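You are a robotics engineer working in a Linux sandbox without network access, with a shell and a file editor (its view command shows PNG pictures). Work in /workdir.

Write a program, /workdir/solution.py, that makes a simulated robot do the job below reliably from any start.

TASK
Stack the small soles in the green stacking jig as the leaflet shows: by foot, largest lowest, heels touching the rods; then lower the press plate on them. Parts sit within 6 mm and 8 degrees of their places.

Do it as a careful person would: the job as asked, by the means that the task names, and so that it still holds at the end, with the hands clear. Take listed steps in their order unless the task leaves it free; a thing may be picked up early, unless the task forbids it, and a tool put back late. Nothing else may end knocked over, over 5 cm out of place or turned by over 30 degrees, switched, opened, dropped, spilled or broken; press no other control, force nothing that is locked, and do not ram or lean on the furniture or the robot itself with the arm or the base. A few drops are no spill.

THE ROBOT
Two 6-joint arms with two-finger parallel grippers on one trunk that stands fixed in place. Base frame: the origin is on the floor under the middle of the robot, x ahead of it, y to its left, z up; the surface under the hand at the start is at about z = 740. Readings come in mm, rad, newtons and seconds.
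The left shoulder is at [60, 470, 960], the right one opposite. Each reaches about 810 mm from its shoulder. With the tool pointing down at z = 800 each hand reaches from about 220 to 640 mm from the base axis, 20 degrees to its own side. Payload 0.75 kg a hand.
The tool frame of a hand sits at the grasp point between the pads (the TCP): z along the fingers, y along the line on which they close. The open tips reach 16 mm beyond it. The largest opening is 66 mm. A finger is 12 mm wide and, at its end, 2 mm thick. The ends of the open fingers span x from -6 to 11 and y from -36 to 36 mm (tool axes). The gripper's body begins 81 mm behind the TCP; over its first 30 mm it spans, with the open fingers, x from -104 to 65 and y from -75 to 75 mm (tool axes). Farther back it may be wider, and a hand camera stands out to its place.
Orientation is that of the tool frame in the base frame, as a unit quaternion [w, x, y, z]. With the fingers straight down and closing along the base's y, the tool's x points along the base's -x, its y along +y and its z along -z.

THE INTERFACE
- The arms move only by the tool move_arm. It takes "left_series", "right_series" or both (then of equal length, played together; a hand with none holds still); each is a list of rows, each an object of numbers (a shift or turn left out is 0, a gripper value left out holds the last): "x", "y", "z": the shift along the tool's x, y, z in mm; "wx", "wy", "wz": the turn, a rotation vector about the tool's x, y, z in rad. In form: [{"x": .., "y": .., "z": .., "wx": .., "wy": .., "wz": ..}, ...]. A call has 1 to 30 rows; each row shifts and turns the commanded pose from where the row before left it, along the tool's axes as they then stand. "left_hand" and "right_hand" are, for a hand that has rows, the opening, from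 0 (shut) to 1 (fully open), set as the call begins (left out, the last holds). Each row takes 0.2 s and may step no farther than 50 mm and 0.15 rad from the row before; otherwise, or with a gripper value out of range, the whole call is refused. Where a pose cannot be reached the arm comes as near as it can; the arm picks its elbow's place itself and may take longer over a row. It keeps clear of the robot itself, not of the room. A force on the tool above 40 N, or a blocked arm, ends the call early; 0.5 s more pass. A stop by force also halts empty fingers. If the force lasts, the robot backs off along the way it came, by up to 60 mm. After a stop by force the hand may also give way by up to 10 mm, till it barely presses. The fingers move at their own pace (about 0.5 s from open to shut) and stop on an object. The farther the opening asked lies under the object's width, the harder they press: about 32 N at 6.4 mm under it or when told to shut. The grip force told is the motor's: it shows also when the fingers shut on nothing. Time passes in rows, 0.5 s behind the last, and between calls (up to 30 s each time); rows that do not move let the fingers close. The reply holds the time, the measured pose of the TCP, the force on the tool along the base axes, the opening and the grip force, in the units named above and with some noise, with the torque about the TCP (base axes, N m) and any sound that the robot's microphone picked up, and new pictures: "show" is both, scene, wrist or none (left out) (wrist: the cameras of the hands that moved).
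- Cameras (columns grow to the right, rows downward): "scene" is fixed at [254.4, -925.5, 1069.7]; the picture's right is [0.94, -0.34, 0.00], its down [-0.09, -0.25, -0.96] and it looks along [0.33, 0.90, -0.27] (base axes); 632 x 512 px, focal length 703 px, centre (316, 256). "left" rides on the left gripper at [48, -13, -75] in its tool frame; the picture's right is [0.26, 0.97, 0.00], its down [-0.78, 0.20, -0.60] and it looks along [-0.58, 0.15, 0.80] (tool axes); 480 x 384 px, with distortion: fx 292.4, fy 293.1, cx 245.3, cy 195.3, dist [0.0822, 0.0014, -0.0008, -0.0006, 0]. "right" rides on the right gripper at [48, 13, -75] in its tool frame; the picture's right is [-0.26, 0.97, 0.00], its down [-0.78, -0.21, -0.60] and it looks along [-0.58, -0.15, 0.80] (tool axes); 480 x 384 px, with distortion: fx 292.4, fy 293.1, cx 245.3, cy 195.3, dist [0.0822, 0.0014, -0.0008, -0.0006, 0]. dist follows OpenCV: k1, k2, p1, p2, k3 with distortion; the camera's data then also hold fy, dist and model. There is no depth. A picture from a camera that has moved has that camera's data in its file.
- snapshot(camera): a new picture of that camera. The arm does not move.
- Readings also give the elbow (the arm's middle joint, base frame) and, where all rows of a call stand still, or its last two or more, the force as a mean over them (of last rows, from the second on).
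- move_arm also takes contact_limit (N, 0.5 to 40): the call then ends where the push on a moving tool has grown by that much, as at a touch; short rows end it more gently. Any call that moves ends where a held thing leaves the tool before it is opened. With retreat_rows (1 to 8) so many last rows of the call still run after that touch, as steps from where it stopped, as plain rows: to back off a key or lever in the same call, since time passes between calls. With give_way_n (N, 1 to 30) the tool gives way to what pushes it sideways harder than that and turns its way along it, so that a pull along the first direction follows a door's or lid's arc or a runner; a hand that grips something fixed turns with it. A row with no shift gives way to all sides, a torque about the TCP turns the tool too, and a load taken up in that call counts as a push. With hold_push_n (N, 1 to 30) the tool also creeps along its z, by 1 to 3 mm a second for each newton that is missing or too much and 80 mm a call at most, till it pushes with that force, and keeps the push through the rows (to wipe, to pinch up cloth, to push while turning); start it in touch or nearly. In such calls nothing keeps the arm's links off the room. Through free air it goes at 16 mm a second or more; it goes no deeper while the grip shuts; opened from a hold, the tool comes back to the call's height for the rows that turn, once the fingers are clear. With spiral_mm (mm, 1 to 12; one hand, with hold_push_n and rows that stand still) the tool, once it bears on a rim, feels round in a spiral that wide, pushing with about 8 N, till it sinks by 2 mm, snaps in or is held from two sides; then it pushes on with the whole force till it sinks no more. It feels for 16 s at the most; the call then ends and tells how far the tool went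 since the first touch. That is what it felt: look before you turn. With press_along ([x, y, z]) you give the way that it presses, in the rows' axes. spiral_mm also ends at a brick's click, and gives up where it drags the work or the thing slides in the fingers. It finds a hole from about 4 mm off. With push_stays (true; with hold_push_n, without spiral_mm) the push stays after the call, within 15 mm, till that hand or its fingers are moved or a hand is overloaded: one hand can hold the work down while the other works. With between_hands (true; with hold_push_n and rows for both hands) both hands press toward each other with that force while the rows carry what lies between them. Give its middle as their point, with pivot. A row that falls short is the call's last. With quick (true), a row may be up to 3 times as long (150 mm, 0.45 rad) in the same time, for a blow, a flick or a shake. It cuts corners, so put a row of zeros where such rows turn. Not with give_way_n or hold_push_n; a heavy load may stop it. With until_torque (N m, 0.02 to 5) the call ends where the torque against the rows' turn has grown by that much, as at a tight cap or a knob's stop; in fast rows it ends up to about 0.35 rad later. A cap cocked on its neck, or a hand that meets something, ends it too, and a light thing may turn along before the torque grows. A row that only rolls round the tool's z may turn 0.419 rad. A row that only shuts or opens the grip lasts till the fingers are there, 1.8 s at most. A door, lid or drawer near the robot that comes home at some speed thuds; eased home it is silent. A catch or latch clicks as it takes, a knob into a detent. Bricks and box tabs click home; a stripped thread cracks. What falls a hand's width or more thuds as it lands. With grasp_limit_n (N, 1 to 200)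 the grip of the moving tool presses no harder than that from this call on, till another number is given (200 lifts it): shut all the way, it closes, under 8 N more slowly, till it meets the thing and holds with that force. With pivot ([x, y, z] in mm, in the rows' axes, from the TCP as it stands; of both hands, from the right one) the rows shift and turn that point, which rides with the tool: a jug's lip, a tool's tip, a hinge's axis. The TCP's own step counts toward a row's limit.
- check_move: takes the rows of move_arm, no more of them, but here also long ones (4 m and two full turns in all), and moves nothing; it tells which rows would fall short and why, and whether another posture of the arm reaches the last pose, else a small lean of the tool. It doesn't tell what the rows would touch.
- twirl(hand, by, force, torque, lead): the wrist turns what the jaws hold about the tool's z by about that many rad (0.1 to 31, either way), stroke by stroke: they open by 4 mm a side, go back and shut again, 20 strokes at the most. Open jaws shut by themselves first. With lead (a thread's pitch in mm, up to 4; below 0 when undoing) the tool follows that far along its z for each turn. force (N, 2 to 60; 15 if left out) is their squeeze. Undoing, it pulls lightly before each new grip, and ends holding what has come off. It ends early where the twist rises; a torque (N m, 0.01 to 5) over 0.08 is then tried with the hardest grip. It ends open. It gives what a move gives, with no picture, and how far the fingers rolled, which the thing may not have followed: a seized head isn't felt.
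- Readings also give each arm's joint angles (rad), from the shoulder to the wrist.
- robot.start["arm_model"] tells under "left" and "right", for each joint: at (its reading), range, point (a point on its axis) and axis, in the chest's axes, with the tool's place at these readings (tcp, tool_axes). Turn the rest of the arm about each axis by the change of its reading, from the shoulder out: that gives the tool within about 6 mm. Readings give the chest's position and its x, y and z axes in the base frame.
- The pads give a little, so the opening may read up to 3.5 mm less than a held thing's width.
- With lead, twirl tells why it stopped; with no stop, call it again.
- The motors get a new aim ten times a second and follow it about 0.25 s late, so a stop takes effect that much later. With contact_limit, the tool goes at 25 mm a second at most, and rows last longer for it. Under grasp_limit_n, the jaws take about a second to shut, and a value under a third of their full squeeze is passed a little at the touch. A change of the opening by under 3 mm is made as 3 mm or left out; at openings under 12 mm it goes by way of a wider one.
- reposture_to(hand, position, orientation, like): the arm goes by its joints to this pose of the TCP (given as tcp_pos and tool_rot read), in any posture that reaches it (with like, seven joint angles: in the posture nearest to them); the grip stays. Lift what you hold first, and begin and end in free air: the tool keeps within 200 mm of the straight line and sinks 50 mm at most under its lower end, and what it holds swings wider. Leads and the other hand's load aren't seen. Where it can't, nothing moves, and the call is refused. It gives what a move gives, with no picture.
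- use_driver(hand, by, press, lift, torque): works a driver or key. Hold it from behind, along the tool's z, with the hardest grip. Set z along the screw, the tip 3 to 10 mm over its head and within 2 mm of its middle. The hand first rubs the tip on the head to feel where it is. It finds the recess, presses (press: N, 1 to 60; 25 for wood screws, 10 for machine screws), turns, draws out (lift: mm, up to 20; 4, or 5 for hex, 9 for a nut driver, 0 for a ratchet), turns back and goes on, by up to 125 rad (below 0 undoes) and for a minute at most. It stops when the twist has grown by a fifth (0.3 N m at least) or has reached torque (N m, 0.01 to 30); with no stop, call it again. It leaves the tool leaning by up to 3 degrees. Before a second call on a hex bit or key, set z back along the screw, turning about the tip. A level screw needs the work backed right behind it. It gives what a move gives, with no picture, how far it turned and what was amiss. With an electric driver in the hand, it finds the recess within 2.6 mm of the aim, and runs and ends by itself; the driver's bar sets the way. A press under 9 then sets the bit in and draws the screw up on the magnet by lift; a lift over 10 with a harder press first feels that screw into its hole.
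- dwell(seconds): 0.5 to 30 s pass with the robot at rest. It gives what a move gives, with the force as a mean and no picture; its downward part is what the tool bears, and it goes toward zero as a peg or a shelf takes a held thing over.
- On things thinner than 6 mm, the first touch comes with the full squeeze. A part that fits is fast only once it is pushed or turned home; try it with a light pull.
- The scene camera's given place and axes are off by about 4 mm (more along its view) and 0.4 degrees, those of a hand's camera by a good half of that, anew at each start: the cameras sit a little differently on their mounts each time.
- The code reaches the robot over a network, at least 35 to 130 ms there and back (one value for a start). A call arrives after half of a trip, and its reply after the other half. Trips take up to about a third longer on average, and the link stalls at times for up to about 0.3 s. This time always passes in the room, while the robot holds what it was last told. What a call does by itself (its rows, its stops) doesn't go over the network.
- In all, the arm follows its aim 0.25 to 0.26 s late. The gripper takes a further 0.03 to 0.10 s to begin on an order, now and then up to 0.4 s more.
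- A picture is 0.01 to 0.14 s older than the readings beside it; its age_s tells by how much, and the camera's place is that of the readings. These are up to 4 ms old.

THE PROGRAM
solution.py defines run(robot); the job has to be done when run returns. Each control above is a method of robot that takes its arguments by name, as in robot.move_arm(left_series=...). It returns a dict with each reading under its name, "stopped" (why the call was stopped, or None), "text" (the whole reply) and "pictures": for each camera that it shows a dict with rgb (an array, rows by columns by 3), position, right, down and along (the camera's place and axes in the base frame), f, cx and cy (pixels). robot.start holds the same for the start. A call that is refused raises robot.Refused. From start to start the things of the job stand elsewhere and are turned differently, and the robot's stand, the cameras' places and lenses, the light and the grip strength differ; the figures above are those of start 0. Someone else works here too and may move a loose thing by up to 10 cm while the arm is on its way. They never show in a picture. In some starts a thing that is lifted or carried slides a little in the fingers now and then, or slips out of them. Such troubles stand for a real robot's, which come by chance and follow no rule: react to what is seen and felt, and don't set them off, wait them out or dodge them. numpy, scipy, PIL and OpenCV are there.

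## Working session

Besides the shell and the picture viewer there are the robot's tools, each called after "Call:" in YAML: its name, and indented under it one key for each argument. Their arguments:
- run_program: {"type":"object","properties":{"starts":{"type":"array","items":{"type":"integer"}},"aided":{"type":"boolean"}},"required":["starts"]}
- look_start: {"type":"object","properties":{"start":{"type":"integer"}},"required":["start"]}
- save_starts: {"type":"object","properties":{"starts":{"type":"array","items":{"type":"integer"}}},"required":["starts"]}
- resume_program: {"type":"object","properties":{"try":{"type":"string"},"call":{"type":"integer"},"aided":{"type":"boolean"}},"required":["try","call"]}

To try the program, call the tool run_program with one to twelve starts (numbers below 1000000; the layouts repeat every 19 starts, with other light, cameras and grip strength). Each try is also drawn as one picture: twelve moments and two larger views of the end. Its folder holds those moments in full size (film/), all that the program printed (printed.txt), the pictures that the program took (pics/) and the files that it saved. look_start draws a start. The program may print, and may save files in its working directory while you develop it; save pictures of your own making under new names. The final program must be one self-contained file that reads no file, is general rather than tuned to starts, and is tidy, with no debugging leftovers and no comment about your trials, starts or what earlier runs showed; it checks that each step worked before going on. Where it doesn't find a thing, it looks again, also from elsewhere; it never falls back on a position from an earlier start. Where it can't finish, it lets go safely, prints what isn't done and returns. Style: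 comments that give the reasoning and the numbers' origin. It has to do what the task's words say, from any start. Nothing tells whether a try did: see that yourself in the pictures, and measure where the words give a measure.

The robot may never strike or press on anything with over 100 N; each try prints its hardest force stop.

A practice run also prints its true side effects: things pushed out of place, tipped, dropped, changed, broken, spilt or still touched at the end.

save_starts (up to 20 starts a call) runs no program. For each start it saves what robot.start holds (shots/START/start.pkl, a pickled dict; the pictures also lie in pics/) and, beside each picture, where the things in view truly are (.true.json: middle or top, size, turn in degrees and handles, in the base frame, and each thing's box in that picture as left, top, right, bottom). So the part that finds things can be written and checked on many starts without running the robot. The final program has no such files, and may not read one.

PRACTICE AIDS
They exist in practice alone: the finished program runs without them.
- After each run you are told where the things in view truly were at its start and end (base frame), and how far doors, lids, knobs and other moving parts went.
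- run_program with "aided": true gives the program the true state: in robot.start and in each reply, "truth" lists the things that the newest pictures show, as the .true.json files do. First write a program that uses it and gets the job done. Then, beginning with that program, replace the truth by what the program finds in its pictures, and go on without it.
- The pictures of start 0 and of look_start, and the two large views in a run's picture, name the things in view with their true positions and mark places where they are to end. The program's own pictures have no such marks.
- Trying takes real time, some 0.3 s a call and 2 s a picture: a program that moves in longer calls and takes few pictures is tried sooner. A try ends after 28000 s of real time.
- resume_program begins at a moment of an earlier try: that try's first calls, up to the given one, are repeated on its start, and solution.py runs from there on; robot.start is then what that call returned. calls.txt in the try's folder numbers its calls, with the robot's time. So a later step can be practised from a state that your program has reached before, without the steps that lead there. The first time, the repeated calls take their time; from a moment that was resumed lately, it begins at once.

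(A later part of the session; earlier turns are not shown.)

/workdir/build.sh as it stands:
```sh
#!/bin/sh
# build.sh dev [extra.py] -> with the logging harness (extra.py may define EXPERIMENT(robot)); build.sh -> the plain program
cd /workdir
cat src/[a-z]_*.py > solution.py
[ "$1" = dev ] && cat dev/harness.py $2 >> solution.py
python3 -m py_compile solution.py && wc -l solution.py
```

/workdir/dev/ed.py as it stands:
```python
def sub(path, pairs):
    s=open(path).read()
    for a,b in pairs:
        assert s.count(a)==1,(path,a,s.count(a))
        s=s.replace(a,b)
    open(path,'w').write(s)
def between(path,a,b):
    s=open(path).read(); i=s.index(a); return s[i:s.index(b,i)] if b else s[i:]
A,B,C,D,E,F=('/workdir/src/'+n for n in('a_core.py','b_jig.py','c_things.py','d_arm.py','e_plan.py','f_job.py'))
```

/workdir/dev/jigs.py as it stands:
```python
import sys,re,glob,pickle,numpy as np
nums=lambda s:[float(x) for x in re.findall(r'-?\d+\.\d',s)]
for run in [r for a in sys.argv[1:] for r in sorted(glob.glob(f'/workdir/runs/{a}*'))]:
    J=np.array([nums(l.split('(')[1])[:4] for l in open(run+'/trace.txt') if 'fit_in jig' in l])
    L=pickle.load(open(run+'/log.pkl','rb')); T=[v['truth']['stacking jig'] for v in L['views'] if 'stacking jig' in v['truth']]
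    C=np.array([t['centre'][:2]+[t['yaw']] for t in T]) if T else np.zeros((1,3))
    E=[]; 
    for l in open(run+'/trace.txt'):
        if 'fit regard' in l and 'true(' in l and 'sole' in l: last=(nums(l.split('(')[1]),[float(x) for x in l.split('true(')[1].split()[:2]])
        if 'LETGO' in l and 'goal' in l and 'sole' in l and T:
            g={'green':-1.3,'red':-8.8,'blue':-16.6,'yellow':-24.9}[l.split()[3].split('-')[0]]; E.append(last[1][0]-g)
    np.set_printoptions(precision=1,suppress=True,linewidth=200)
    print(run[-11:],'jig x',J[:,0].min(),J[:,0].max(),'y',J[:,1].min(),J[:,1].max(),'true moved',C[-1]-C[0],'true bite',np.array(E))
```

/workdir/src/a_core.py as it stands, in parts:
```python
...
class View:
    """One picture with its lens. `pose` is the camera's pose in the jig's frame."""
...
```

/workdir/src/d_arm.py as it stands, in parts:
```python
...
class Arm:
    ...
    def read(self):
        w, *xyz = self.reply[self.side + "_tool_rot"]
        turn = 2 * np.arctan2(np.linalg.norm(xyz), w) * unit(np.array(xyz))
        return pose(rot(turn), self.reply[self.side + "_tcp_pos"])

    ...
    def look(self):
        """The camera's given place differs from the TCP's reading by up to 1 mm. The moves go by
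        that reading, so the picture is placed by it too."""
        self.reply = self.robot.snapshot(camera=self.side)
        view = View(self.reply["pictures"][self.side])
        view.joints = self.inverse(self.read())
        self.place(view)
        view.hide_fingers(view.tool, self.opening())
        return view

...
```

Call:
run_program:
  starts: [76,92,79,81,82,86,93,77]
  aided: true

```text
start 76: the program ran to its end; ended at 6 s after 3 calls; force stops 0; side effects: none; picture: runs/026_start76/film.png
truly, at the start (base frame, mm): red-dot right sole middle [570.0, 400.0, 758.0], turned 36.0 degrees; yellow-dot left sole middle [578.0, 261.0, 758.0], turned -91.0 degrees; green-dot right sole middle [564.0, 173.0, 758.0], turned -89.0 degrees; blue-dot left sole middle [456.0, 266.0, 758.0], turned -1.0 degrees; green-dot left sole middle [564.0, -233.0, 758.0], turned -90.0 degrees; yellow-dot right sole middle [579.0, -321.0, 758.0], turned -87.0 degrees; red-dot left sole middle [573.0, -428.0, 758.0], turned 89.0 degrees; blue-dot right sole middle [390.0, 212.0, 758.0], turned -178.0 degrees; press plate middle [409.0, -315.0, 773.0], turned -92.0 degrees; sole board middle [508.0, 258.0, 744.0], turned -87.0 degrees; stacking jig middle [540.0, -30.0, 796.0], turned -90.0 degrees; press plate board middle [509.0, -318.0, 748.0], turned -92.0 degrees
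truly, at the end (base frame, mm): red-dot right sole middle [570.0, 400.0, 758.0], turned 36.0 degrees; yellow-dot left sole middle [578.0, 261.0, 758.0], turned -91.0 degrees; green-dot right sole middle [564.0, 173.0, 758.0], turned -89.0 degrees; blue-dot left sole middle [456.0, 266.0, 758.0], turned -1.0 degrees; green-dot left sole middle [564.0, -233.0, 758.0], turned -90.0 degrees; yellow-dot right sole middle [579.0, -321.0, 758.0], turned -87.0 degrees; red-dot left sole middle [573.0, -428.0, 758.0], turned 89.0 degrees; blue-dot right sole middle [390.0, 212.0, 758.0], turned -178.0 degrees; press plate middle [409.0, -315.0, 773.0], turned -92.0 degrees; stacking jig middle [540.0, -30.0, 796.0], turned -90.0 degrees; stacking leaflet middle [780.0, -50.0, 873.0], turned -89.0 degrees; sole board middle [508.0, 258.0, 744.0], turned -87.0 degrees; press plate board middle [509.0, -318.0, 748.0], turned -92.0 degrees
)
         ~~~~~~~~~~~~~~~~~~~~~~~~~~~~~~~~~~~~~~~~~~~~~~~~~~~^^^^^
  File "solution.py", line 1449, in run
    job.work()
    ~~~~~~~~^^
  File "solution.py", line 1425, in work
    self.prepare()
    ~~~~~~~~~~~~^^
  File "solution.py", line 1407, in prepare
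    self.calibrate(arm)
    ~~~~~~~~~~~~~~^^^^^
  File "solution.py", line 1068, in calibrate
    view = self.look_at(LINE_POINTS[::6], distance, arm, postures)
  File "solution.py", line 1036, in look_at
    return arm.look()
           ~~~~~~~~^^
  File "solution.py", line 1483, in view_of
    v = _view_of(s); v.id = len(_views); v.n = SPY.n
  File "solution.py", line 696, in look
    view.joints = self.inverse(self.read())
                               ~~~~~~~~~^^
  File "solution.py", line 677, in read
    w, *xyz = self.reply[self.side + "_tool_rot"]
              ~~~~~~~~~~^^^^^^^^^^^^^^^^^^^^^^^^^
KeyError: 'left_tool_rot'

calls 3 sim 6 real 3

start 92: the program ran to its end; ended at 6 s after 3 calls; force stops 0; side effects: none; picture: runs/026_start92/film.png
truly, at the start (base frame, mm): red-dot right sole middle [565.0, 345.0, 758.0], turned -90.0 degrees; yellow-dot left sole middle [572.0, 254.0, 758.0], turned -97.0 degrees; green-dot right sole middle [549.0, 168.0, 758.0], turned -95.0 degrees; blue-dot left sole middle [451.0, 272.0, 758.0], turned -7.0 degrees; green-dot left sole middle [557.0, -225.0, 758.0], turned -90.0 degrees; yellow-dot right sole middle [580.0, -307.0, 758.0], turned -94.0 degrees; red-dot left sole middle [555.0, -403.0, 758.0], turned -95.0 degrees; blue-dot right sole middle [380.0, 225.0, 758.0], turned 176.0 degrees; press plate middle [344.0, -339.0, 766.0], turned 86.0 degrees; press plate board middle [501.0, -311.0, 748.0], turned -92.0 degrees; sole board middle [502.0, 258.0, 744.0], turned -93.0 degrees; stacking jig middle [540.0, -30.0, 796.0], turned -90.0 degrees
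truly, at the end (base frame, mm): red-dot right sole middle [565.0, 345.0, 758.0], turned -90.0 degrees; yellow-dot left sole middle [572.0, 254.0, 758.0], turned -97.0 degrees; green-dot right sole middle [549.0, 168.0, 758.0], turned -95.0 degrees; blue-dot left sole middle [451.0, 272.0, 758.0], turned -7.0 degrees; green-dot left sole middle [557.0, -225.0, 758.0], turned -90.0 degrees; yellow-dot right sole middle [580.0, -307.0, 758.0], turned -94.0 degrees; red-dot left sole middle [555.0, -403.0, 758.0], turned -95.0 degrees; blue-dot right sole middle [380.0, 225.0, 758.0], turned 176.0 degrees; press plate middle [344.0, -339.0, 766.0], turned 86.0 degrees; stacking jig middle [540.0, -30.0, 796.0], turned -90.0 degrees; sole board middle [502.0, 258.0, 744.0], turned -93.0 degrees; press plate board middle [501.0, -311.0, 748.0], turned -92.0 degrees; stacking leaflet middle [807.0, 24.0, 873.0], turned -94.0 degrees
)
         ~~~~~~~~~~~~~~~~~~~~~~~~~~~~~~~~~~~~~~~~~~~~~~~~~~~^^^^^
  File "solution.py", line 1449, in run
    job.work()
    ~~~~~~~~^^
  File "solution.py", line 1425, in work
    self.prepare()
    ~~~~~~~~~~~~^^
  File "solution.py", line 1407, in prepare
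    self.calibrate(arm)
    ~~~~~~~~~~~~~~^^^^^
  File "solution.py", line 1068, in calibrate
    view = self.look_at(LINE_POINTS[::6], distance, arm, postures)
  File "solution.py", line 1036, in look_at
    return arm.look()
           ~~~~~~~~^^
  File "solution.py", line 1483, in view_of
    v = _view_of(s); v.id = len(_views); v.n = SPY.n
  File "solution.py", line 696, in look
    view.joints = self.inverse(self.read())
                               ~~~~~~~~~^^
  File "solution.py", line 677, in read
    w, *xyz = self.reply[self.side + "_tool_rot"]
              ~~~~~~~~~~^^^^^^^^^^^^^^^^^^^^^^^^^
KeyError: 'left_tool_rot'

calls 3 sim 6 real 2

start 79: the program ran to its end; ended at 4 s after 3 calls; force stops 0; side effects: none; picture: runs/026_start79/film.png
truly, at the start (base frame, mm): red-dot right sole middle [545.0, 453.0, 758.0], turned -8.0 degrees; yellow-dot left sole middle [570.0, 310.0, 758.0], turned -94.0 degrees; green-dot right sole middle [552.0, 222.0, 758.0], turned -92.0 degrees; blue-dot left sole middle [448.0, 320.0, 758.0], turned -4.0 degrees; green-dot left sole middle [552.0, -184.0, 758.0], turned -89.0 degrees; yellow-dot right sole middle [568.0, -271.0, 758.0], turned -86.0 degrees; red-dot left sole middle [555.0, -362.0, 758.0], turned -94.0 degrees; blue-dot right sole middle [380.0, 270.0, 758.0], turned 179.0 degrees; press plate middle [388.0, -245.0, 773.0], turned -101.0 degrees; stacking jig middle [540.0, 20.0, 796.0], turned -90.0 degrees; sole board middle [500.0, 310.0, 744.0], turned -90.0 degrees; press plate board middle [498.0, -270.0, 748.0], turned -91.0 degrees
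truly, at the end (base frame, mm): red-dot right sole middle [545.0, 453.0, 758.0], turned -8.0 degrees; yellow-dot left sole middle [570.0, 310.0, 758.0], turned -94.0 degrees; green-dot right sole middle [552.0, 222.0, 758.0], turned -92.0 degrees; blue-dot left sole middle [448.0, 320.0, 758.0], turned -4.0 degrees; green-dot left sole middle [552.0, -184.0, 758.0], turned -89.0 degrees; yellow-dot right sole middle [568.0, -271.0, 758.0], turned -86.0 degrees; red-dot left sole middle [555.0, -362.0, 758.0], turned -94.0 degrees; blue-dot right sole middle [380.0, 270.0, 758.0], turned 179.0 degrees; press plate middle [388.0, -245.0, 773.0], turned -101.0 degrees; stacking jig middle [540.0, 20.0, 796.0], turned -90.0 degrees; sole board middle [500.0, 310.0, 744.0], turned -90.0 degrees; stacking leaflet middle [784.0, -13.0, 873.0], turned -88.0 degrees; press plate board middle [498.0, -270.0, 748.0], turned -91.0 degrees
)
         ~~~~~~~~~~~~~~~~~~~~~~~~~~~~~~~~~~~~~~~~~~~~~~~~~~~^^^^^
  File "solution.py", line 1449, in run
    job.work()
    ~~~~~~~~^^
  File "solution.py", line 1425, in work
    self.prepare()
    ~~~~~~~~~~~~^^
  File "solution.py", line 1407, in prepare
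    self.calibrate(arm)
    ~~~~~~~~~~~~~~^^^^^
  File "solution.py", line 1068, in calibrate
    view = self.look_at(LINE_POINTS[::6], distance, arm, postures)
  File "solution.py", line 1036, in look_at
    return arm.look()
           ~~~~~~~~^^
  File "solution.py", line 1483, in view_of
    v = _view_of(s); v.id = len(_views); v.n = SPY.n
  File "solution.py", line 696, in look
    view.joints = self.inverse(self.read())
                               ~~~~~~~~~^^
  File "solution.py", line 677, in read
    w, *xyz = self.reply[self.side + "_tool_rot"]
              ~~~~~~~~~~^^^^^^^^^^^^^^^^^^^^^^^^^
KeyError: 'left_tool_rot'

calls 3 sim 4 real 2

start 81: the program ran to its end; ended at 6 s after 3 calls; force stops 0; side effects: none; picture: runs/026_start81/film.png
truly, at the start (base frame, mm): red-dot right sole middle [563.0, 402.0, 758.0], turned -88.0 degrees; yellow-dot left sole middle [573.0, 311.0, 758.0], turned -95.0 degrees; green-dot right sole middle [553.0, 224.0, 758.0], turned -93.0 degrees; blue-dot left sole middle [452.0, 324.0, 758.0], turned -5.0 degrees; green-dot left sole middle [559.0, -178.0, 758.0], turned -94.0 degrees; yellow-dot right sole middle [568.0, -266.0, 758.0], turned -91.0 degrees; red-dot left sole middle [547.0, -355.0, 758.0], turned -99.0 degrees; blue-dot right sole middle [383.0, 275.0, 758.0], turned 178.0 degrees; press plate middle [388.0, -310.0, 772.0], turned 99.0 degrees; press plate board middle [498.0, -260.0, 748.0], turned -96.0 degrees; stacking jig middle [540.0, 20.0, 796.0], turned -90.0 degrees; sole board middle [503.0, 313.0, 744.0], turned -91.0 degrees
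truly, at the end (base frame, mm): red-dot right sole middle [563.0, 402.0, 758.0], turned -88.0 degrees; yellow-dot left sole middle [573.0, 311.0, 758.0], turned -95.0 degrees; green-dot right sole middle [553.0, 224.0, 758.0], turned -93.0 degrees; blue-dot left sole middle [452.0, 324.0, 758.0], turned -5.0 degrees; green-dot left sole middle [559.0, -178.0, 758.0], turned -94.0 degrees; yellow-dot right sole middle [568.0, -266.0, 758.0], turned -91.0 degrees; red-dot left sole middle [547.0, -355.0, 758.0], turned -99.0 degrees; blue-dot right sole middle [383.0, 275.0, 758.0], turned 178.0 degrees; press plate middle [388.0, -310.0, 772.0], turned 99.0 degrees; stacking jig middle [540.0, 20.0, 796.0], turned -90.0 degrees; stacking leaflet middle [801.0, 2.0, 873.0], turned -88.0 degrees; press plate board middle [498.0, -260.0, 748.0], turned -96.0 degrees; sole board middle [503.0, 313.0, 744.0], turned -91.0 degrees
)
         ~~~~~~~~~~~~~~~~~~~~~~~~~~~~~~~~~~~~~~~~~~~~~~~~~~~^^^^^
  File "solution.py", line 1449, in run
    job.work()
    ~~~~~~~~^^
  File "solution.py", line 1425, in work
    self.prepare()
    ~~~~~~~~~~~~^^
  File "solution.py", line 1407, in prepare
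    self.calibrate(arm)
    ~~~~~~~~~~~~~~^^^^^
  File "solution.py", line 1068, in calibrate
    view = self.look_at(LINE_POINTS[::6], distance, arm, postures)
  File "solution.py", line 1036, in look_at
    return arm.look()
           ~~~~~~~~^^
  File "solution.py", line 1483, in view_of
    v = _view_of(s); v.id = len(_views); v.n = SPY.n
  File "solution.py", line 696, in look
    view.joints = self.inverse(self.read())
                               ~~~~~~~~~^^
  File "solution.py", line 677, in read
    w, *xyz = self.reply[self.side + "_tool_rot"]
              ~~~~~~~~~~^^^^^^^^^^^^^^^^^^^^^^^^^
KeyError: 'left_tool_rot'

calls 3 sim 6 real 3

start 82: the program ran to its end; ended at 7 s after 3 calls; force stops 0; side effects: none; picture: runs/026_start82/film.png
truly, at the start (base frame, mm): red-dot right sole middle [558.0, 400.0, 758.0], turned -87.0 degrees; yellow-dot left sole middle [570.0, 310.0, 758.0], turned -94.0 degrees; green-dot right sole middle [552.0, 222.0, 758.0], turned -92.0 degrees; blue-dot left sole middle [448.0, 320.0, 758.0], turned -4.0 degrees; green-dot left sole middle [554.0, -169.0, 758.0], turned -87.0 degrees; yellow-dot right sole middle [573.0, -256.0, 758.0], turned -84.0 degrees; red-dot left sole middle [590.0, -367.0, 758.0], turned 124.0 degrees; blue-dot right sole middle [380.0, 270.0, 758.0], turned 179.0 degrees; press plate middle [403.0, -259.0, 773.0], turned -89.0 degrees; press plate board middle [503.0, -257.0, 748.0], turned -89.0 degrees; stacking jig middle [540.0, 20.0, 796.0], turned -90.0 degrees; sole board middle [500.0, 310.0, 744.0], turned -90.0 degrees
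truly, at the end (base frame, mm): red-dot right sole middle [558.0, 400.0, 758.0], turned -87.0 degrees; yellow-dot left sole middle [570.0, 310.0, 758.0], turned -94.0 degrees; green-dot right sole middle [552.0, 222.0, 758.0], turned -92.0 degrees; blue-dot left sole middle [448.0, 320.0, 758.0], turned -4.0 degrees; green-dot left sole middle [554.0, -169.0, 758.0], turned -87.0 degrees; yellow-dot right sole middle [573.0, -256.0, 758.0], turned -84.0 degrees; red-dot left sole middle [590.0, -367.0, 758.0], turned 124.0 degrees; blue-dot right sole middle [380.0, 270.0, 758.0], turned 179.0 degrees; press plate middle [403.0, -259.0, 773.0], turned -89.0 degrees; stacking jig middle [540.0, 20.0, 796.0], turned -90.0 degrees; sole board middle [500.0, 310.0, 744.0], turned -90.0 degrees; stacking leaflet middle [789.0, 32.0, 873.0], turned -93.0 degrees; press plate board middle [503.0, -257.0, 748.0], turned -89.0 degrees
)
         ~~~~~~~~~~~~~~~~~~~~~~~~~~~~~~~~~~~~~~~~~~~~~~~~~~~^^^^^
  File "solution.py", line 1449, in run
    job.work()
    ~~~~~~~~^^
  File "solution.py", line 1425, in work
    self.prepare()
    ~~~~~~~~~~~~^^
  File "solution.py", line 1407, in prepare
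    self.calibrate(arm)
    ~~~~~~~~~~~~~~^^^^^
  File "solution.py", line 1068, in calibrate
    view = self.look_at(LINE_POINTS[::6], distance, arm, postures)
  File "solution.py", line 1036, in look_at
    return arm.look()
           ~~~~~~~~^^
  File "solution.py", line 1483, in view_of
    v = _view_of(s); v.id = len(_views); v.n = SPY.n
  File "solution.py", line 696, in look
    view.joints = self.inverse(self.read())
                               ~~~~~~~~~^^
  File "solution.py", line 677, in read
    w, *xyz = self.reply[self.side + "_tool_rot"]
              ~~~~~~~~~~^^^^^^^^^^^^^^^^^^^^^^^^^
KeyError: 'left_tool_rot'

calls 3 sim 7 real 4

start 86: the program ran to its end; ended at 7 s after 3 calls; force stops 0; side effects: none; picture: runs/026_start86/film.png
truly, at the start (base frame, mm): red-dot right sole middle [559.0, 442.0, 758.0], turned -88.0 degrees; yellow-dot left sole middle [570.0, 351.0, 758.0], turned -95.0 degrees; green-dot right sole middle [551.0, 264.0, 758.0], turned -93.0 degrees; blue-dot left sole middle [448.0, 363.0, 758.0], turned -5.0 degrees; green-dot left sole middle [559.0, -137.0, 758.0], turned -86.0 degrees; yellow-dot right sole middle [580.0, -224.0, 758.0], turned -83.0 degrees; red-dot left sole middle [571.0, -315.0, 758.0], turned -91.0 degrees; blue-dot right sole middle [326.0, 293.0, 754.0], turned -179.0 degrees; press plate middle [362.0, -99.0, 766.0], turned 94.0 degrees; stacking jig middle [540.0, 70.0, 796.0], turned -90.0 degrees; sole board middle [500.0, 352.0, 744.0], turned -91.0 degrees; press plate board middle [510.0, -227.0, 748.0], turned -88.0 degrees
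truly, at the end (base frame, mm): red-dot right sole middle [559.0, 442.0, 758.0], turned -88.0 degrees; yellow-dot left sole middle [570.0, 351.0, 758.0], turned -95.0 degrees; green-dot right sole middle [551.0, 264.0, 758.0], turned -93.0 degrees; blue-dot left sole middle [448.0, 363.0, 758.0], turned -5.0 degrees; green-dot left sole middle [559.0, -137.0, 758.0], turned -86.0 degrees; yellow-dot right sole middle [580.0, -224.0, 758.0], turned -83.0 degrees; red-dot left sole middle [571.0, -315.0, 758.0], turned -91.0 degrees; blue-dot right sole middle [326.0, 293.0, 754.0], turned -179.0 degrees; press plate middle [362.0, -99.0, 766.0], turned 94.0 degrees; stacking jig middle [540.0, 70.0, 796.0], turned -90.0 degrees; sole board middle [500.0, 352.0, 744.0], turned -91.0 degrees; stacking leaflet middle [807.0, 71.0, 873.0], turned -85.0 degrees; press plate board middle [510.0, -227.0, 748.0], turned -88.0 degrees
)
         ~~~~~~~~~~~~~~~~~~~~~~~~~~~~~~~~~~~~~~~~~~~~~~~~~~~^^^^^
  File "solution.py", line 1449, in run
    job.work()
    ~~~~~~~~^^
  File "solution.py", line 1425, in work
    self.prepare()
    ~~~~~~~~~~~~^^
  File "solution.py", line 1407, in prepare
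    self.calibrate(arm)
    ~~~~~~~~~~~~~~^^^^^
  File "solution.py", line 1068, in calibrate
    view = self.look_at(LINE_POINTS[::6], distance, arm, postures)
  File "solution.py", line 1036, in look_at
    return arm.look()
           ~~~~~~~~^^
  File "solution.py", line 1483, in view_of
    v = _view_of(s); v.id = len(_views); v.n = SPY.n
  File "solution.py", line 696, in look
    view.joints = self.inverse(self.read())
                               ~~~~~~~~~^^
  File "solution.py", line 677, in read
    w, *xyz = self.reply[self.side + "_tool_rot"]
              ~~~~~~~~~~^^^^^^^^^^^^^^^^^^^^^^^^^
KeyError: 'left_tool_rot'

calls 3 sim 7 real 3

start 93: the program ran to its end; ended at 7 s after 3 calls; force stops 0; side effects: none; picture: runs/026_start93/film.png
truly, at the start (base frame, mm): red-dot right sole middle [526.0, 436.0, 758.0], turned -14.0 degrees; yellow-dot left sole middle [534.0, 294.0, 758.0], turned -100.0 degrees; green-dot right sole middle [507.0, 209.0, 758.0], turned -98.0 degrees; blue-dot left sole middle [414.0, 317.0, 758.0], turned -10.0 degrees; green-dot left sole middle [515.0, -179.0, 758.0], turned -86.0 degrees; yellow-dot right sole middle [535.0, -266.0, 758.0], turned -83.0 degrees; red-dot left sole middle [540.0, -374.0, 758.0], turned 63.0 degrees; blue-dot right sole middle [307.0, 292.0, 757.0], turned -3.0 degrees; press plate middle [365.0, -271.0, 773.0], turned -88.0 degrees; stacking jig middle [490.0, 20.0, 796.0], turned -90.0 degrees; sole board middle [464.0, 302.0, 744.0], turned -96.0 degrees; press plate board middle [465.0, -268.0, 748.0], turned -88.0 degrees
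truly, at the end (base frame, mm): red-dot right sole middle [526.0, 436.0, 758.0], turned -14.0 degrees; yellow-dot left sole middle [534.0, 294.0, 758.0], turned -100.0 degrees; green-dot right sole middle [507.0, 209.0, 758.0], turned -98.0 degrees; blue-dot left sole middle [414.0, 317.0, 758.0], turned -10.0 degrees; green-dot left sole middle [515.0, -179.0, 758.0], turned -86.0 degrees; yellow-dot right sole middle [535.0, -266.0, 758.0], turned -83.0 degrees; red-dot left sole middle [540.0, -374.0, 758.0], turned 63.0 degrees; blue-dot right sole middle [307.0, 292.0, 757.0], turned -3.0 degrees; press plate middle [365.0, -271.0, 773.0], turned -88.0 degrees; stacking jig middle [490.0, 20.0, 796.0], turned -90.0 degrees; sole board middle [464.0, 302.0, 744.0], turned -96.0 degrees; press plate board middle [465.0, -268.0, 748.0], turned -88.0 degrees; stacking leaflet middle [753.0, 54.0, 873.0], turned -87.0 degrees
)
         ~~~~~~~~~~~~~~~~~~~~~~~~~~~~~~~~~~~~~~~~~~~~~~~~~~~^^^^^
  File "solution.py", line 1449, in run
    job.work()
    ~~~~~~~~^^
  File "solution.py", line 1425, in work
    self.prepare()
    ~~~~~~~~~~~~^^
  File "solution.py", line 1407, in prepare
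    self.calibrate(arm)
    ~~~~~~~~~~~~~~^^^^^
  File "solution.py", line 1068, in calibrate
    view = self.look_at(LINE_POINTS[::6], distance, arm, postures)
  File "solution.py", line 1036, in look_at
    return arm.look()
           ~~~~~~~~^^
  File "solution.py", line 1483, in view_of
    v = _view_of(s); v.id = len(_views); v.n = SPY.n
  File "solution.py", line 696, in look
    view.joints = self.inverse(self.read())
                               ~~~~~~~~~^^
  File "solution.py", line 677, in read
    w, *xyz = self.reply[self.side + "_tool_rot"]
              ~~~~~~~~~~^^^^^^^^^^^^^^^^^^^^^^^^^
KeyError: 'left_tool_rot'

calls 3 sim 7 real 3

start 77: the program ran to its end; ended at 7 s after 3 calls; force stops 0; side effects: none; picture: runs/026_start77/film.png
truly, at the start (base frame, mm): red-dot right sole middle [517.0, 395.0, 758.0], turned -87.0 degrees; yellow-dot left sole middle [530.0, 305.0, 758.0], turned -94.0 degrees; green-dot right sole middle [512.0, 217.0, 758.0], turned -92.0 degrees; blue-dot left sole middle [408.0, 315.0, 758.0], turned -4.0 degrees; green-dot left sole middle [425.0, -194.0, 758.0], turned 82.0 degrees; yellow-dot right sole middle [523.0, -280.0, 758.0], turned -76.0 degrees; red-dot left sole middle [525.0, -371.0, 758.0], turned -84.0 degrees; blue-dot right sole middle [340.0, 264.0, 758.0], turned 179.0 degrees; press plate middle [320.0, -385.0, 767.0], turned 97.0 degrees; press plate board middle [454.0, -291.0, 748.0], turned -81.0 degrees; stacking jig middle [490.0, 20.0, 796.0], turned -90.0 degrees; sole board middle [460.0, 305.0, 744.0], turned -90.0 degrees; stacking leaflet middle [758.0, -19.0, 873.0], turned -95.0 degrees
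truly, at the end (base frame, mm): red-dot right sole middle [517.0, 395.0, 758.0], turned -87.0 degrees; yellow-dot left sole middle [530.0, 305.0, 758.0], turned -94.0 degrees; green-dot right sole middle [512.0, 217.0, 758.0], turned -92.0 degrees; blue-dot left sole middle [408.0, 315.0, 758.0], turned -4.0 degrees; green-dot left sole middle [425.0, -194.0, 758.0], turned 82.0 degrees; yellow-dot right sole middle [523.0, -280.0, 758.0], turned -76.0 degrees; red-dot left sole middle [525.0, -371.0, 758.0], turned -84.0 degrees; blue-dot right sole middle [340.0, 264.0, 758.0], turned 179.0 degrees; press plate middle [320.0, -385.0, 767.0], turned 97.0 degrees; stacking jig middle [490.0, 20.0, 796.0], turned -90.0 degrees; press plate board middle [454.0, -291.0, 748.0], turned -81.0 degrees; sole board middle [460.0, 305.0, 744.0], turned -90.0 degrees; stacking leaflet middle [758.0, -19.0, 873.0], turned -95.0 degrees
)
         ~~~~~~~~~~~~~~~~~~~~~~~~~~~~~~~~~~~~~~~~~~~~~~~~~~~^^^^^
  File "solution.py", line 1449, in run
    job.work()
    ~~~~~~~~^^
  File "solution.py", line 1425, in work
    self.prepare()
    ~~~~~~~~~~~~^^
  File "solution.py", line 1407, in prepare
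    self.calibrate(arm)
    ~~~~~~~~~~~~~~^^^^^
  File "solution.py", line 1068, in calibrate
    view = self.look_at(LINE_POINTS[::6], distance, arm, postures)
  File "solution.py", line 1036, in look_at
    return arm.look()
           ~~~~~~~~^^
  File "solution.py", line 1483, in view_of
    v = _view_of(s); v.id = len(_views); v.n = SPY.n
  File "solution.py", line 696, in look
    view.joints = self.inverse(self.read())
                               ~~~~~~~~~^^
  File "solution.py", line 677, in read
    w, *xyz = self.reply[self.side + "_tool_rot"]
              ~~~~~~~~~~^^^^^^^^^^^^^^^^^^^^^^^^^
KeyError: 'left_tool_rot'

calls 3 sim 6 real 3
```

```bash
cd /workdir && python3 - <<'EOF'
exec(open('/workdir/dev/ed.py').read())
sub(D,[('''        self.reply = self.robot.snapshot(camera=self.side)
        view = View(self.reply["pictures"][self.side])
''','''        view = View(self.robot.snapshot(camera=self.side)["pictures"][self.side])
''')])
EOF
./build.sh dev
```

```text
1570 solution.py
```

Call:
run_program:
  starts: [81]
  aided: true

```text
start 81: the program ran to its end; ended at 1170 s after 717 calls; force stops 0; side effects: none; picture: runs/027_start81/film.png
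truly, at the start (base frame, mm): red-dot right sole middle [563.0, 402.0, 758.0], turned -88.0 degrees; yellow-dot left sole middle [573.0, 311.0, 758.0], turned -95.0 degrees; green-dot right sole middle [553.0, 224.0, 758.0], turned -93.0 degrees; blue-dot left sole middle [452.0, 324.0, 758.0], turned -5.0 degrees; green-dot left sole middle [559.0, -178.0, 758.0], turned -94.0 degrees; yellow-dot right sole middle [568.0, -266.0, 758.0], turned -91.0 degrees; red-dot left sole middle [547.0, -355.0, 758.0], turned -99.0 degrees; blue-dot right sole middle [383.0, 275.0, 758.0], turned 178.0 degrees; press plate middle [388.0, -310.0, 772.0], turned 99.0 degrees; press plate board middle [498.0, -260.0, 748.0], turned -96.0 degrees; stacking jig middle [540.0, 20.0, 796.0], turned -90.0 degrees; sole board middle [503.0, 313.0, 744.0], turned -91.0 degrees
truly, at the end (base frame, mm): red-dot right sole middle [531.0, -32.0, 782.0], turned -88.0 degrees; yellow-dot left sole middle [515.0, 73.0, 820.0], turned -91.0 degrees; green-dot right sole middle [538.0, -35.0, 763.0], turned -91.0 degrees; blue-dot left sole middle [523.0, 73.0, 801.0], turned -91.0 degrees; green-dot left sole middle [538.0, 73.0, 763.0], turned -91.0 degrees; yellow-dot right sole middle [516.0, -32.0, 820.0], turned -89.0 degrees; red-dot left sole middle [532.0, 72.0, 782.0], turned -91.0 degrees; blue-dot right sole middle [523.0, -33.0, 801.0], turned -89.0 degrees; press plate middle [485.0, 21.0, 847.0], turned -90.0 degrees; sole board middle [503.0, 313.0, 744.0], turned -91.0 degrees; press plate board middle [498.0, -260.0, 748.0], turned -96.0 degrees
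the green-dot left sole cannot be put there as it is held
the red-dot right sole is no longer where it was
the red-dot right sole cannot be put there as it is held
The soles are stacked and the press plate lies on them.
calls 717 sim 1170 real 565
```

```bash
cd /workdir && python3 dev/sum.py 027; python3 dev/rolls.py 027; python3 dev/jigs.py 027; grep -n "TROUBLE" runs/027_start81/trace.txt
```

```text
027_start81 gL:r> gL:l [92 the green-dot left sole cannot be put there as it is held] gL:l =(-1,-1,-0°) gR:l> gR:r gR:rr4 =(0,3,2°) rL:r> rL:l rL:l =(0,-2,-1°) rR:l> [338 the red-dot right sole is no longer where it was] rR:l> rR:r [385 the red-dot right sole cannot be put there as it is held] gR:rr6 =(-0,-2,-2°) =(0,-1,-1°) rR:rr3 =(-1,2,2°) bL:l =(-1,-2,-1°) bR:l> bR:rB =(-1,0,0°) yL:l {588 slide -6 0 -4 6 0 -0 s0.99} yL:l =(-1,-1,-1°) yR:rB =(0,2,1°) JIG[-0.1, -1.4, 0.0, -0.1] pP:rB =(0,2,0°) JIG[-0.1, -1.4, 0.0, -0.1]
foot lvl  x y z yaw roll pitch -> x y yaw
[[-1.   2.  -4.9 -0.  -2.   0.1 -0.7  0.8 -0.8 -0.8  0.6]
 [ 1.   1.   0.5 -1.9  1.8  0.2 -0.4 -0.6  0.7 -3.7 -1.8]
 [ 1.   2.  -1.6  0.3  4.7 -0.1  0.  -0.  -0.6 -1.1 -0.9]
 [ 1.   3.  -2.3 -1.2  3.5 -0.5  0.  -0.7  1.2 -3.  -2. ]
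 [ 1.   1.  -0.3 -0.9  4.4  0.2  0.1 -0.7  0.4 -1.6 -1.1]
 [ 1.   3.  -2.3  1.1 -0.2 -0.2  0.2 -0.8 -0.4 -1.  -0.7]
 [ 1.   0.  -3.5  0.5 -3.2 -0.2  0.4 -0.1 -1.1 -0.5 -0.4]
 [-1.   3.  -1.3  2.5  2.9  0.2  0.5  0.6  0.   0.1  1.2]
 [-1.   1.  -1.7  2.   3.5 -0.2  3.2 -0.6 -1.1  1.1  2. ]
 [-1.   0.  -3.2  3.  11.4 -0.1  3.6 -2.   0.5  2.2  2.6]
 [-1.   0.  -4.3  0.2  0.3 -0.1  5.5  0.6 -0.4 -2.9 -1.9]]
-2 2 8 letgo [-2.   0.1  1.5 -0.   0.  -0.2] final [-0.1 -1.5 -0.6] sd [0.7 1.2 1. ] max [1.2 3.7 2. ]
2 4.5 2 letgo [-2.5  2.5  7.5 -0.2  3.4 -1.3] final [-0.3  1.7  2.3] sd [0.8 0.6 0.3] max [1.1 2.2 2.6]
4.5 20 1 letgo [-4.3  0.2  0.3 -0.1  5.5  0.6] final [-0.4 -2.9 -1.9] sd [0. 0. 0.] max [0.4 2.9 1.9]
foot 1 6 [-1.6 -0.3  1.8 -0.1  0.  -0.5] [ 0.  -1.8 -1.2] [0.8 1.1 0.6]
foot -1 2 [-3.1  1.2  0.4  0.2 -0.1  0.7] [-0.4 -0.3  0.9] [0.4 0.4 0.3]
027_start81 jig x -0.1 0.4 y -1.4 0.4 true moved [0. 0. 0.] true bite [-0.7 -2.7 -0.2  0.8 -3.7 -1.2 -0.4 -1.4 -1.1 -1.1 -0.1]
102: 92   183 TROUBLE the green-dot left sole cannot be put there as it is held
329:338   558 TROUBLE the red-dot right sole is no longer where it was
375:385   646 TROUBLE the red-dot right sole cannot be put there as it is held
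```

Call:
run_program:
  starts: [76,92,79,82,86,93]
  aided: true

```text
start 76: the program ran to its end; ended at 913 s after 529 calls; force stops 0; side effects: none; picture: runs/028_start76/film.png
truly, at the start (base frame, mm): red-dot right sole middle [570.0, 400.0, 758.0], turned 36.0 degrees; yellow-dot left sole middle [578.0, 261.0, 758.0], turned -91.0 degrees; green-dot right sole middle [564.0, 173.0, 758.0], turned -89.0 degrees; blue-dot left sole middle [456.0, 266.0, 758.0], turned -1.0 degrees; green-dot left sole middle [564.0, -233.0, 758.0], turned -90.0 degrees; yellow-dot right sole middle [579.0, -321.0, 758.0], turned -87.0 degrees; red-dot left sole middle [573.0, -428.0, 758.0], turned 89.0 degrees; blue-dot right sole middle [390.0, 212.0, 758.0], turned -178.0 degrees; press plate middle [409.0, -315.0, 773.0], turned -92.0 degrees; sole board middle [508.0, 258.0, 744.0], turned -87.0 degrees; stacking jig middle [540.0, -30.0, 796.0], turned -90.0 degrees; press plate board middle [509.0, -318.0, 748.0], turned -92.0 degrees
truly, at the end (base frame, mm): red-dot right sole middle [532.0, -83.0, 782.0], turned -89.0 degrees; yellow-dot left sole middle [514.0, 24.0, 820.0], turned -90.0 degrees; green-dot right sole middle [540.0, -83.0, 763.0], turned -90.0 degrees; blue-dot left sole middle [523.0, 24.0, 801.0], turned -90.0 degrees; green-dot left sole middle [538.0, 23.0, 763.0], turned -91.0 degrees; yellow-dot right sole middle [514.0, -83.0, 820.0], turned -90.0 degrees; red-dot left sole middle [531.0, 24.0, 782.0], turned -89.0 degrees; blue-dot right sole middle [526.0, -82.0, 801.0], turned -89.0 degrees; press plate middle [486.0, -29.0, 847.0], turned -90.0 degrees; press plate board middle [509.0, -318.0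, 748.0], turned -92.0 degrees; sole board middle [508.0, 258.0, 744.0], turned -87.0 degrees
The soles are stacked and the press plate lies on them.
calls 529 sim 913 real 459

start 92: the program ran to its end; ended at 926 s after 540 calls; force stops 0; side effects: none; picture: runs/028_start92/film.png
truly, at the start (base frame, mm): red-dot right sole middle [565.0, 345.0, 758.0], turned -90.0 degrees; yellow-dot left sole middle [572.0, 254.0, 758.0], turned -97.0 degrees; green-dot right sole middle [549.0, 168.0, 758.0], turned -95.0 degrees; blue-dot left sole middle [451.0, 272.0, 758.0], turned -7.0 degrees; green-dot left sole middle [557.0, -225.0, 758.0], turned -90.0 degrees; yellow-dot right sole middle [580.0, -307.0, 758.0], turned -94.0 degrees; red-dot left sole middle [555.0, -403.0, 758.0], turned -95.0 degrees; blue-dot right sole middle [380.0, 225.0, 758.0], turned 176.0 degrees; press plate middle [344.0, -339.0, 766.0], turned 86.0 degrees; press plate board middle [501.0, -311.0, 748.0], turned -92.0 degrees; sole board middle [502.0, 258.0, 744.0], turned -93.0 degrees; stacking jig middle [540.0, -30.0, 796.0], turned -90.0 degrees
truly, at the end (base frame, mm): red-dot right sole middle [531.0, -84.0, 782.0], turned -91.0 degrees; yellow-dot left sole middle [515.0, 24.0, 820.0], turned -90.0 degrees; green-dot right sole middle [538.0, -84.0, 763.0], turned -91.0 degrees; blue-dot left sole middle [525.0, 23.0, 801.0], turned -90.0 degrees; green-dot left sole middle [541.0, 26.0, 763.0], turned -90.0 degrees; yellow-dot right sole middle [514.0, -84.0, 820.0], turned -90.0 degrees; red-dot left sole middle [532.0, 25.0, 782.0], turned -88.0 degrees; blue-dot right sole middle [524.0, -83.0, 801.0], turned -90.0 degrees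; press plate middle [484.0, -29.0, 847.0], turned -90.0 degrees; press plate board middle [501.0, -311.0, 748.0], turned -92.0 degrees; sole board middle [502.0, 258.0, 744.0], turned -93.0 degrees
the green-dot left sole cannot be put there as it is held
The soles are stacked and the press plate lies on them.
calls 540 sim 926 real 478

start 79: the program ran to its end; ended at 1096 s after 648 calls; force stops 0; side effects: none; picture: runs/028_start79/film.png
truly, at the start (base frame, mm): red-dot right sole middle [545.0, 453.0, 758.0], turned -8.0 degrees; yellow-dot left sole middle [570.0, 310.0, 758.0], turned -94.0 degrees; green-dot right sole middle [552.0, 222.0, 758.0], turned -92.0 degrees; blue-dot left sole middle [448.0, 320.0, 758.0], turned -4.0 degrees; green-dot left sole middle [552.0, -184.0, 758.0], turned -89.0 degrees; yellow-dot right sole middle [568.0, -271.0, 758.0], turned -86.0 degrees; red-dot left sole middle [555.0, -362.0, 758.0], turned -94.0 degrees; blue-dot right sole middle [380.0, 270.0, 758.0], turned 179.0 degrees; press plate middle [388.0, -245.0, 773.0], turned -101.0 degrees; stacking jig middle [540.0, 20.0, 796.0], turned -90.0 degrees; sole board middle [500.0, 310.0, 744.0], turned -90.0 degrees; press plate board middle [498.0, -270.0, 748.0], turned -91.0 degrees
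truly, at the end (base frame, mm): red-dot right sole middle [531.0, -35.0, 782.0], turned -91.0 degrees; yellow-dot left sole middle [514.0, 73.0, 820.0], turned -91.0 degrees; green-dot right sole middle [539.0, -36.0, 763.0], turned -92.0 degrees; blue-dot left sole middle [524.0, 73.0, 801.0], turned -91.0 degrees; green-dot left sole middle [539.0, 73.0, 763.0], turned -91.0 degrees; yellow-dot right sole middle [514.0, -34.0, 820.0], turned -90.0 degrees; red-dot left sole middle [532.0, 74.0, 782.0], turned -90.0 degrees; blue-dot right sole middle [523.0, -37.0, 801.0], turned -93.0 degrees; press plate middle [486.0, 20.0, 847.0], turned -90.0 degrees; sole board middle [500.0, 310.0, 744.0], turned -90.0 degrees; press plate board middle [498.0, -270.0, 748.0], turned -91.0 degrees
the green-dot right sole cannot be put there as it is held
the green-dot right sole cannot be put there as it is held
The soles are stacked and the press plate lies on them.
calls 648 sim 1096 real 568

start 82: the program ran to its end; ended at 912 s after 542 calls; force stops 0; side effects: none; picture: runs/028_start82/film.png
truly, at the start (base frame, mm): red-dot right sole middle [558.0, 400.0, 758.0], turned -87.0 degrees; yellow-dot left sole middle [570.0, 310.0, 758.0], turned -94.0 degrees; green-dot right sole middle [552.0, 222.0, 758.0], turned -92.0 degrees; blue-dot left sole middle [448.0, 320.0, 758.0], turned -4.0 degrees; green-dot left sole middle [554.0, -169.0, 758.0], turned -87.0 degrees; yellow-dot right sole middle [573.0, -256.0, 758.0], turned -84.0 degrees; red-dot left sole middle [590.0, -367.0, 758.0], turned 124.0 degrees; blue-dot right sole middle [380.0, 270.0, 758.0], turned 179.0 degrees; press plate middle [403.0, -259.0, 773.0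], turned -89.0 degrees; press plate board middle [503.0, -257.0, 748.0], turned -89.0 degrees; stacking jig middle [540.0, 20.0, 796.0], turned -90.0 degrees; sole board middle [500.0, 310.0, 744.0], turned -90.0 degrees
truly, at the end (base frame, mm): red-dot right sole middle [531.0, -35.0, 782.0], turned -91.0 degrees; yellow-dot left sole middle [515.0, 73.0, 820.0], turned -91.0 degrees; green-dot right sole middle [538.0, -32.0, 763.0], turned -89.0 degrees; blue-dot left sole middle [524.0, 75.0, 801.0], turned -89.0 degrees; green-dot left sole middle [539.0, 72.0, 763.0], turned -90.0 degrees; yellow-dot right sole middle [514.0, -35.0, 820.0], turned -91.0 degrees; red-dot left sole middle [531.0, 73.0, 782.0], turned -90.0 degrees; blue-dot right sole middle [526.0, -31.0, 801.0], turned -89.0 degrees; press plate middle [486.0, 19.0, 847.0], turned -90.0 degrees; sole board middle [500.0, 310.0, 744.0], turned -90.0 degrees; press plate board middle [503.0, -257.0, 748.0], turned -89.0 degrees
the red-dot left sole is no longer where it was
The soles are stacked and the press plate lies on them.
calls 542 sim 912 real 454

start 86: the program ran to its end; ended at 1073 s after 661 calls; force stops 0; side effects: none; picture: runs/028_start86/film.png
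truly, at the start (base frame, mm): red-dot right sole middle [559.0, 442.0, 758.0], turned -88.0 degrees; yellow-dot left sole middle [570.0, 351.0, 758.0], turned -95.0 degrees; green-dot right sole middle [551.0, 264.0, 758.0], turned -93.0 degrees; blue-dot left sole middle [448.0, 363.0, 758.0], turned -5.0 degrees; green-dot left sole middle [559.0, -137.0, 758.0], turned -86.0 degrees; yellow-dot right sole middle [580.0, -224.0, 758.0], turned -83.0 degrees; red-dot left sole middle [571.0, -315.0, 758.0], turned -91.0 degrees; blue-dot right sole middle [326.0, 293.0, 754.0], turned -179.0 degrees; press plate middle [362.0, -99.0, 766.0], turned 94.0 degrees; stacking jig middle [540.0, 70.0, 796.0], turned -90.0 degrees; sole board middle [500.0, 352.0, 744.0], turned -91.0 degrees; press plate board middle [510.0, -227.0, 748.0], turned -88.0 degrees
truly, at the end (base frame, mm): red-dot right sole middle [531.0, 16.0, 782.0], turned -90.0 degrees; yellow-dot left sole middle [514.0, 124.0, 820.0], turned -90.0 degrees; green-dot right sole middle [539.0, 17.0, 763.0], turned -88.0 degrees; blue-dot left sole middle [523.0, 123.0, 801.0], turned -90.0 degrees; green-dot left sole middle [539.0, 122.0, 763.0], turned -91.0 degrees; yellow-dot right sole middle [514.0, 16.0, 820.0], turned -90.0 degrees; red-dot left sole middle [531.0, 123.0, 782.0], turned -90.0 degrees; blue-dot right sole middle [524.0, 18.0, 801.0], turned -88.0 degrees; press plate middle [485.0, 71.0, 847.0], turned -90.0 degrees; sole board middle [500.0, 352.0, 744.0], turned -91.0 degrees; press plate board middle [510.0, -227.0, 748.0], turned -88.0 degrees
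the fingers did not close on the green-dot right sole
the left arm has no free way
The soles are stacked and the press plate lies on them.
calls 661 sim 1073 real 524

start 93: the program ran to its end; ended at 763 s after 456 calls; force stops 0; side effects: none; picture: runs/028_start93/film.png
truly, at the start (base frame, mm): red-dot right sole middle [526.0, 436.0, 758.0], turned -14.0 degrees; yellow-dot left sole middle [534.0, 294.0, 758.0], turned -100.0 degrees; green-dot right sole middle [507.0, 209.0, 758.0], turned -98.0 degrees; blue-dot left sole middle [414.0, 317.0, 758.0], turned -10.0 degrees; green-dot left sole middle [515.0, -179.0, 758.0], turned -86.0 degrees; yellow-dot right sole middle [535.0, -266.0, 758.0], turned -83.0 degrees; red-dot left sole middle [540.0, -374.0, 758.0], turned 63.0 degrees; blue-dot right sole middle [307.0, 292.0, 757.0], turned -3.0 degrees; press plate middle [365.0, -271.0, 773.0], turned -88.0 degrees; stacking jig middle [490.0, 20.0, 796.0], turned -90.0 degrees; sole board middle [464.0, 302.0, 744.0], turned -96.0 degrees; press plate board middle [465.0, -268.0, 748.0], turned -88.0 degrees
truly, at the end (base frame, mm): red-dot right sole middle [483.0, -34.0, 782.0], turned -90.0 degrees; yellow-dot left sole middle [465.0, 74.0, 820.0], turned -90.0 degrees; green-dot right sole middle [490.0, -32.0, 763.0], turned -89.0 degrees; blue-dot left sole middle [474.0, 73.0, 801.0], turned -90.0 degrees; green-dot left sole middle [488.0, 73.0, 763.0], turned -90.0 degrees; yellow-dot right sole middle [464.0, -33.0, 820.0], turned -89.0 degrees; red-dot left sole middle [483.0, 71.0, 782.0], turned -90.0 degrees; blue-dot right sole middle [475.0, -33.0, 801.0], turned -89.0 degrees; press plate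 middle [436.0, 21.0, 847.0], turned -90.0 degrees; sole board middle [464.0, 302.0, 744.0], turned -96.0 degrees; press plate board middle [465.0, -268.0, 748.0], turned -88.0 degrees
the green-dot left sole is no longer where it was
The soles are stacked and the press plate lies on them.
calls 456 sim 762 real 379
```

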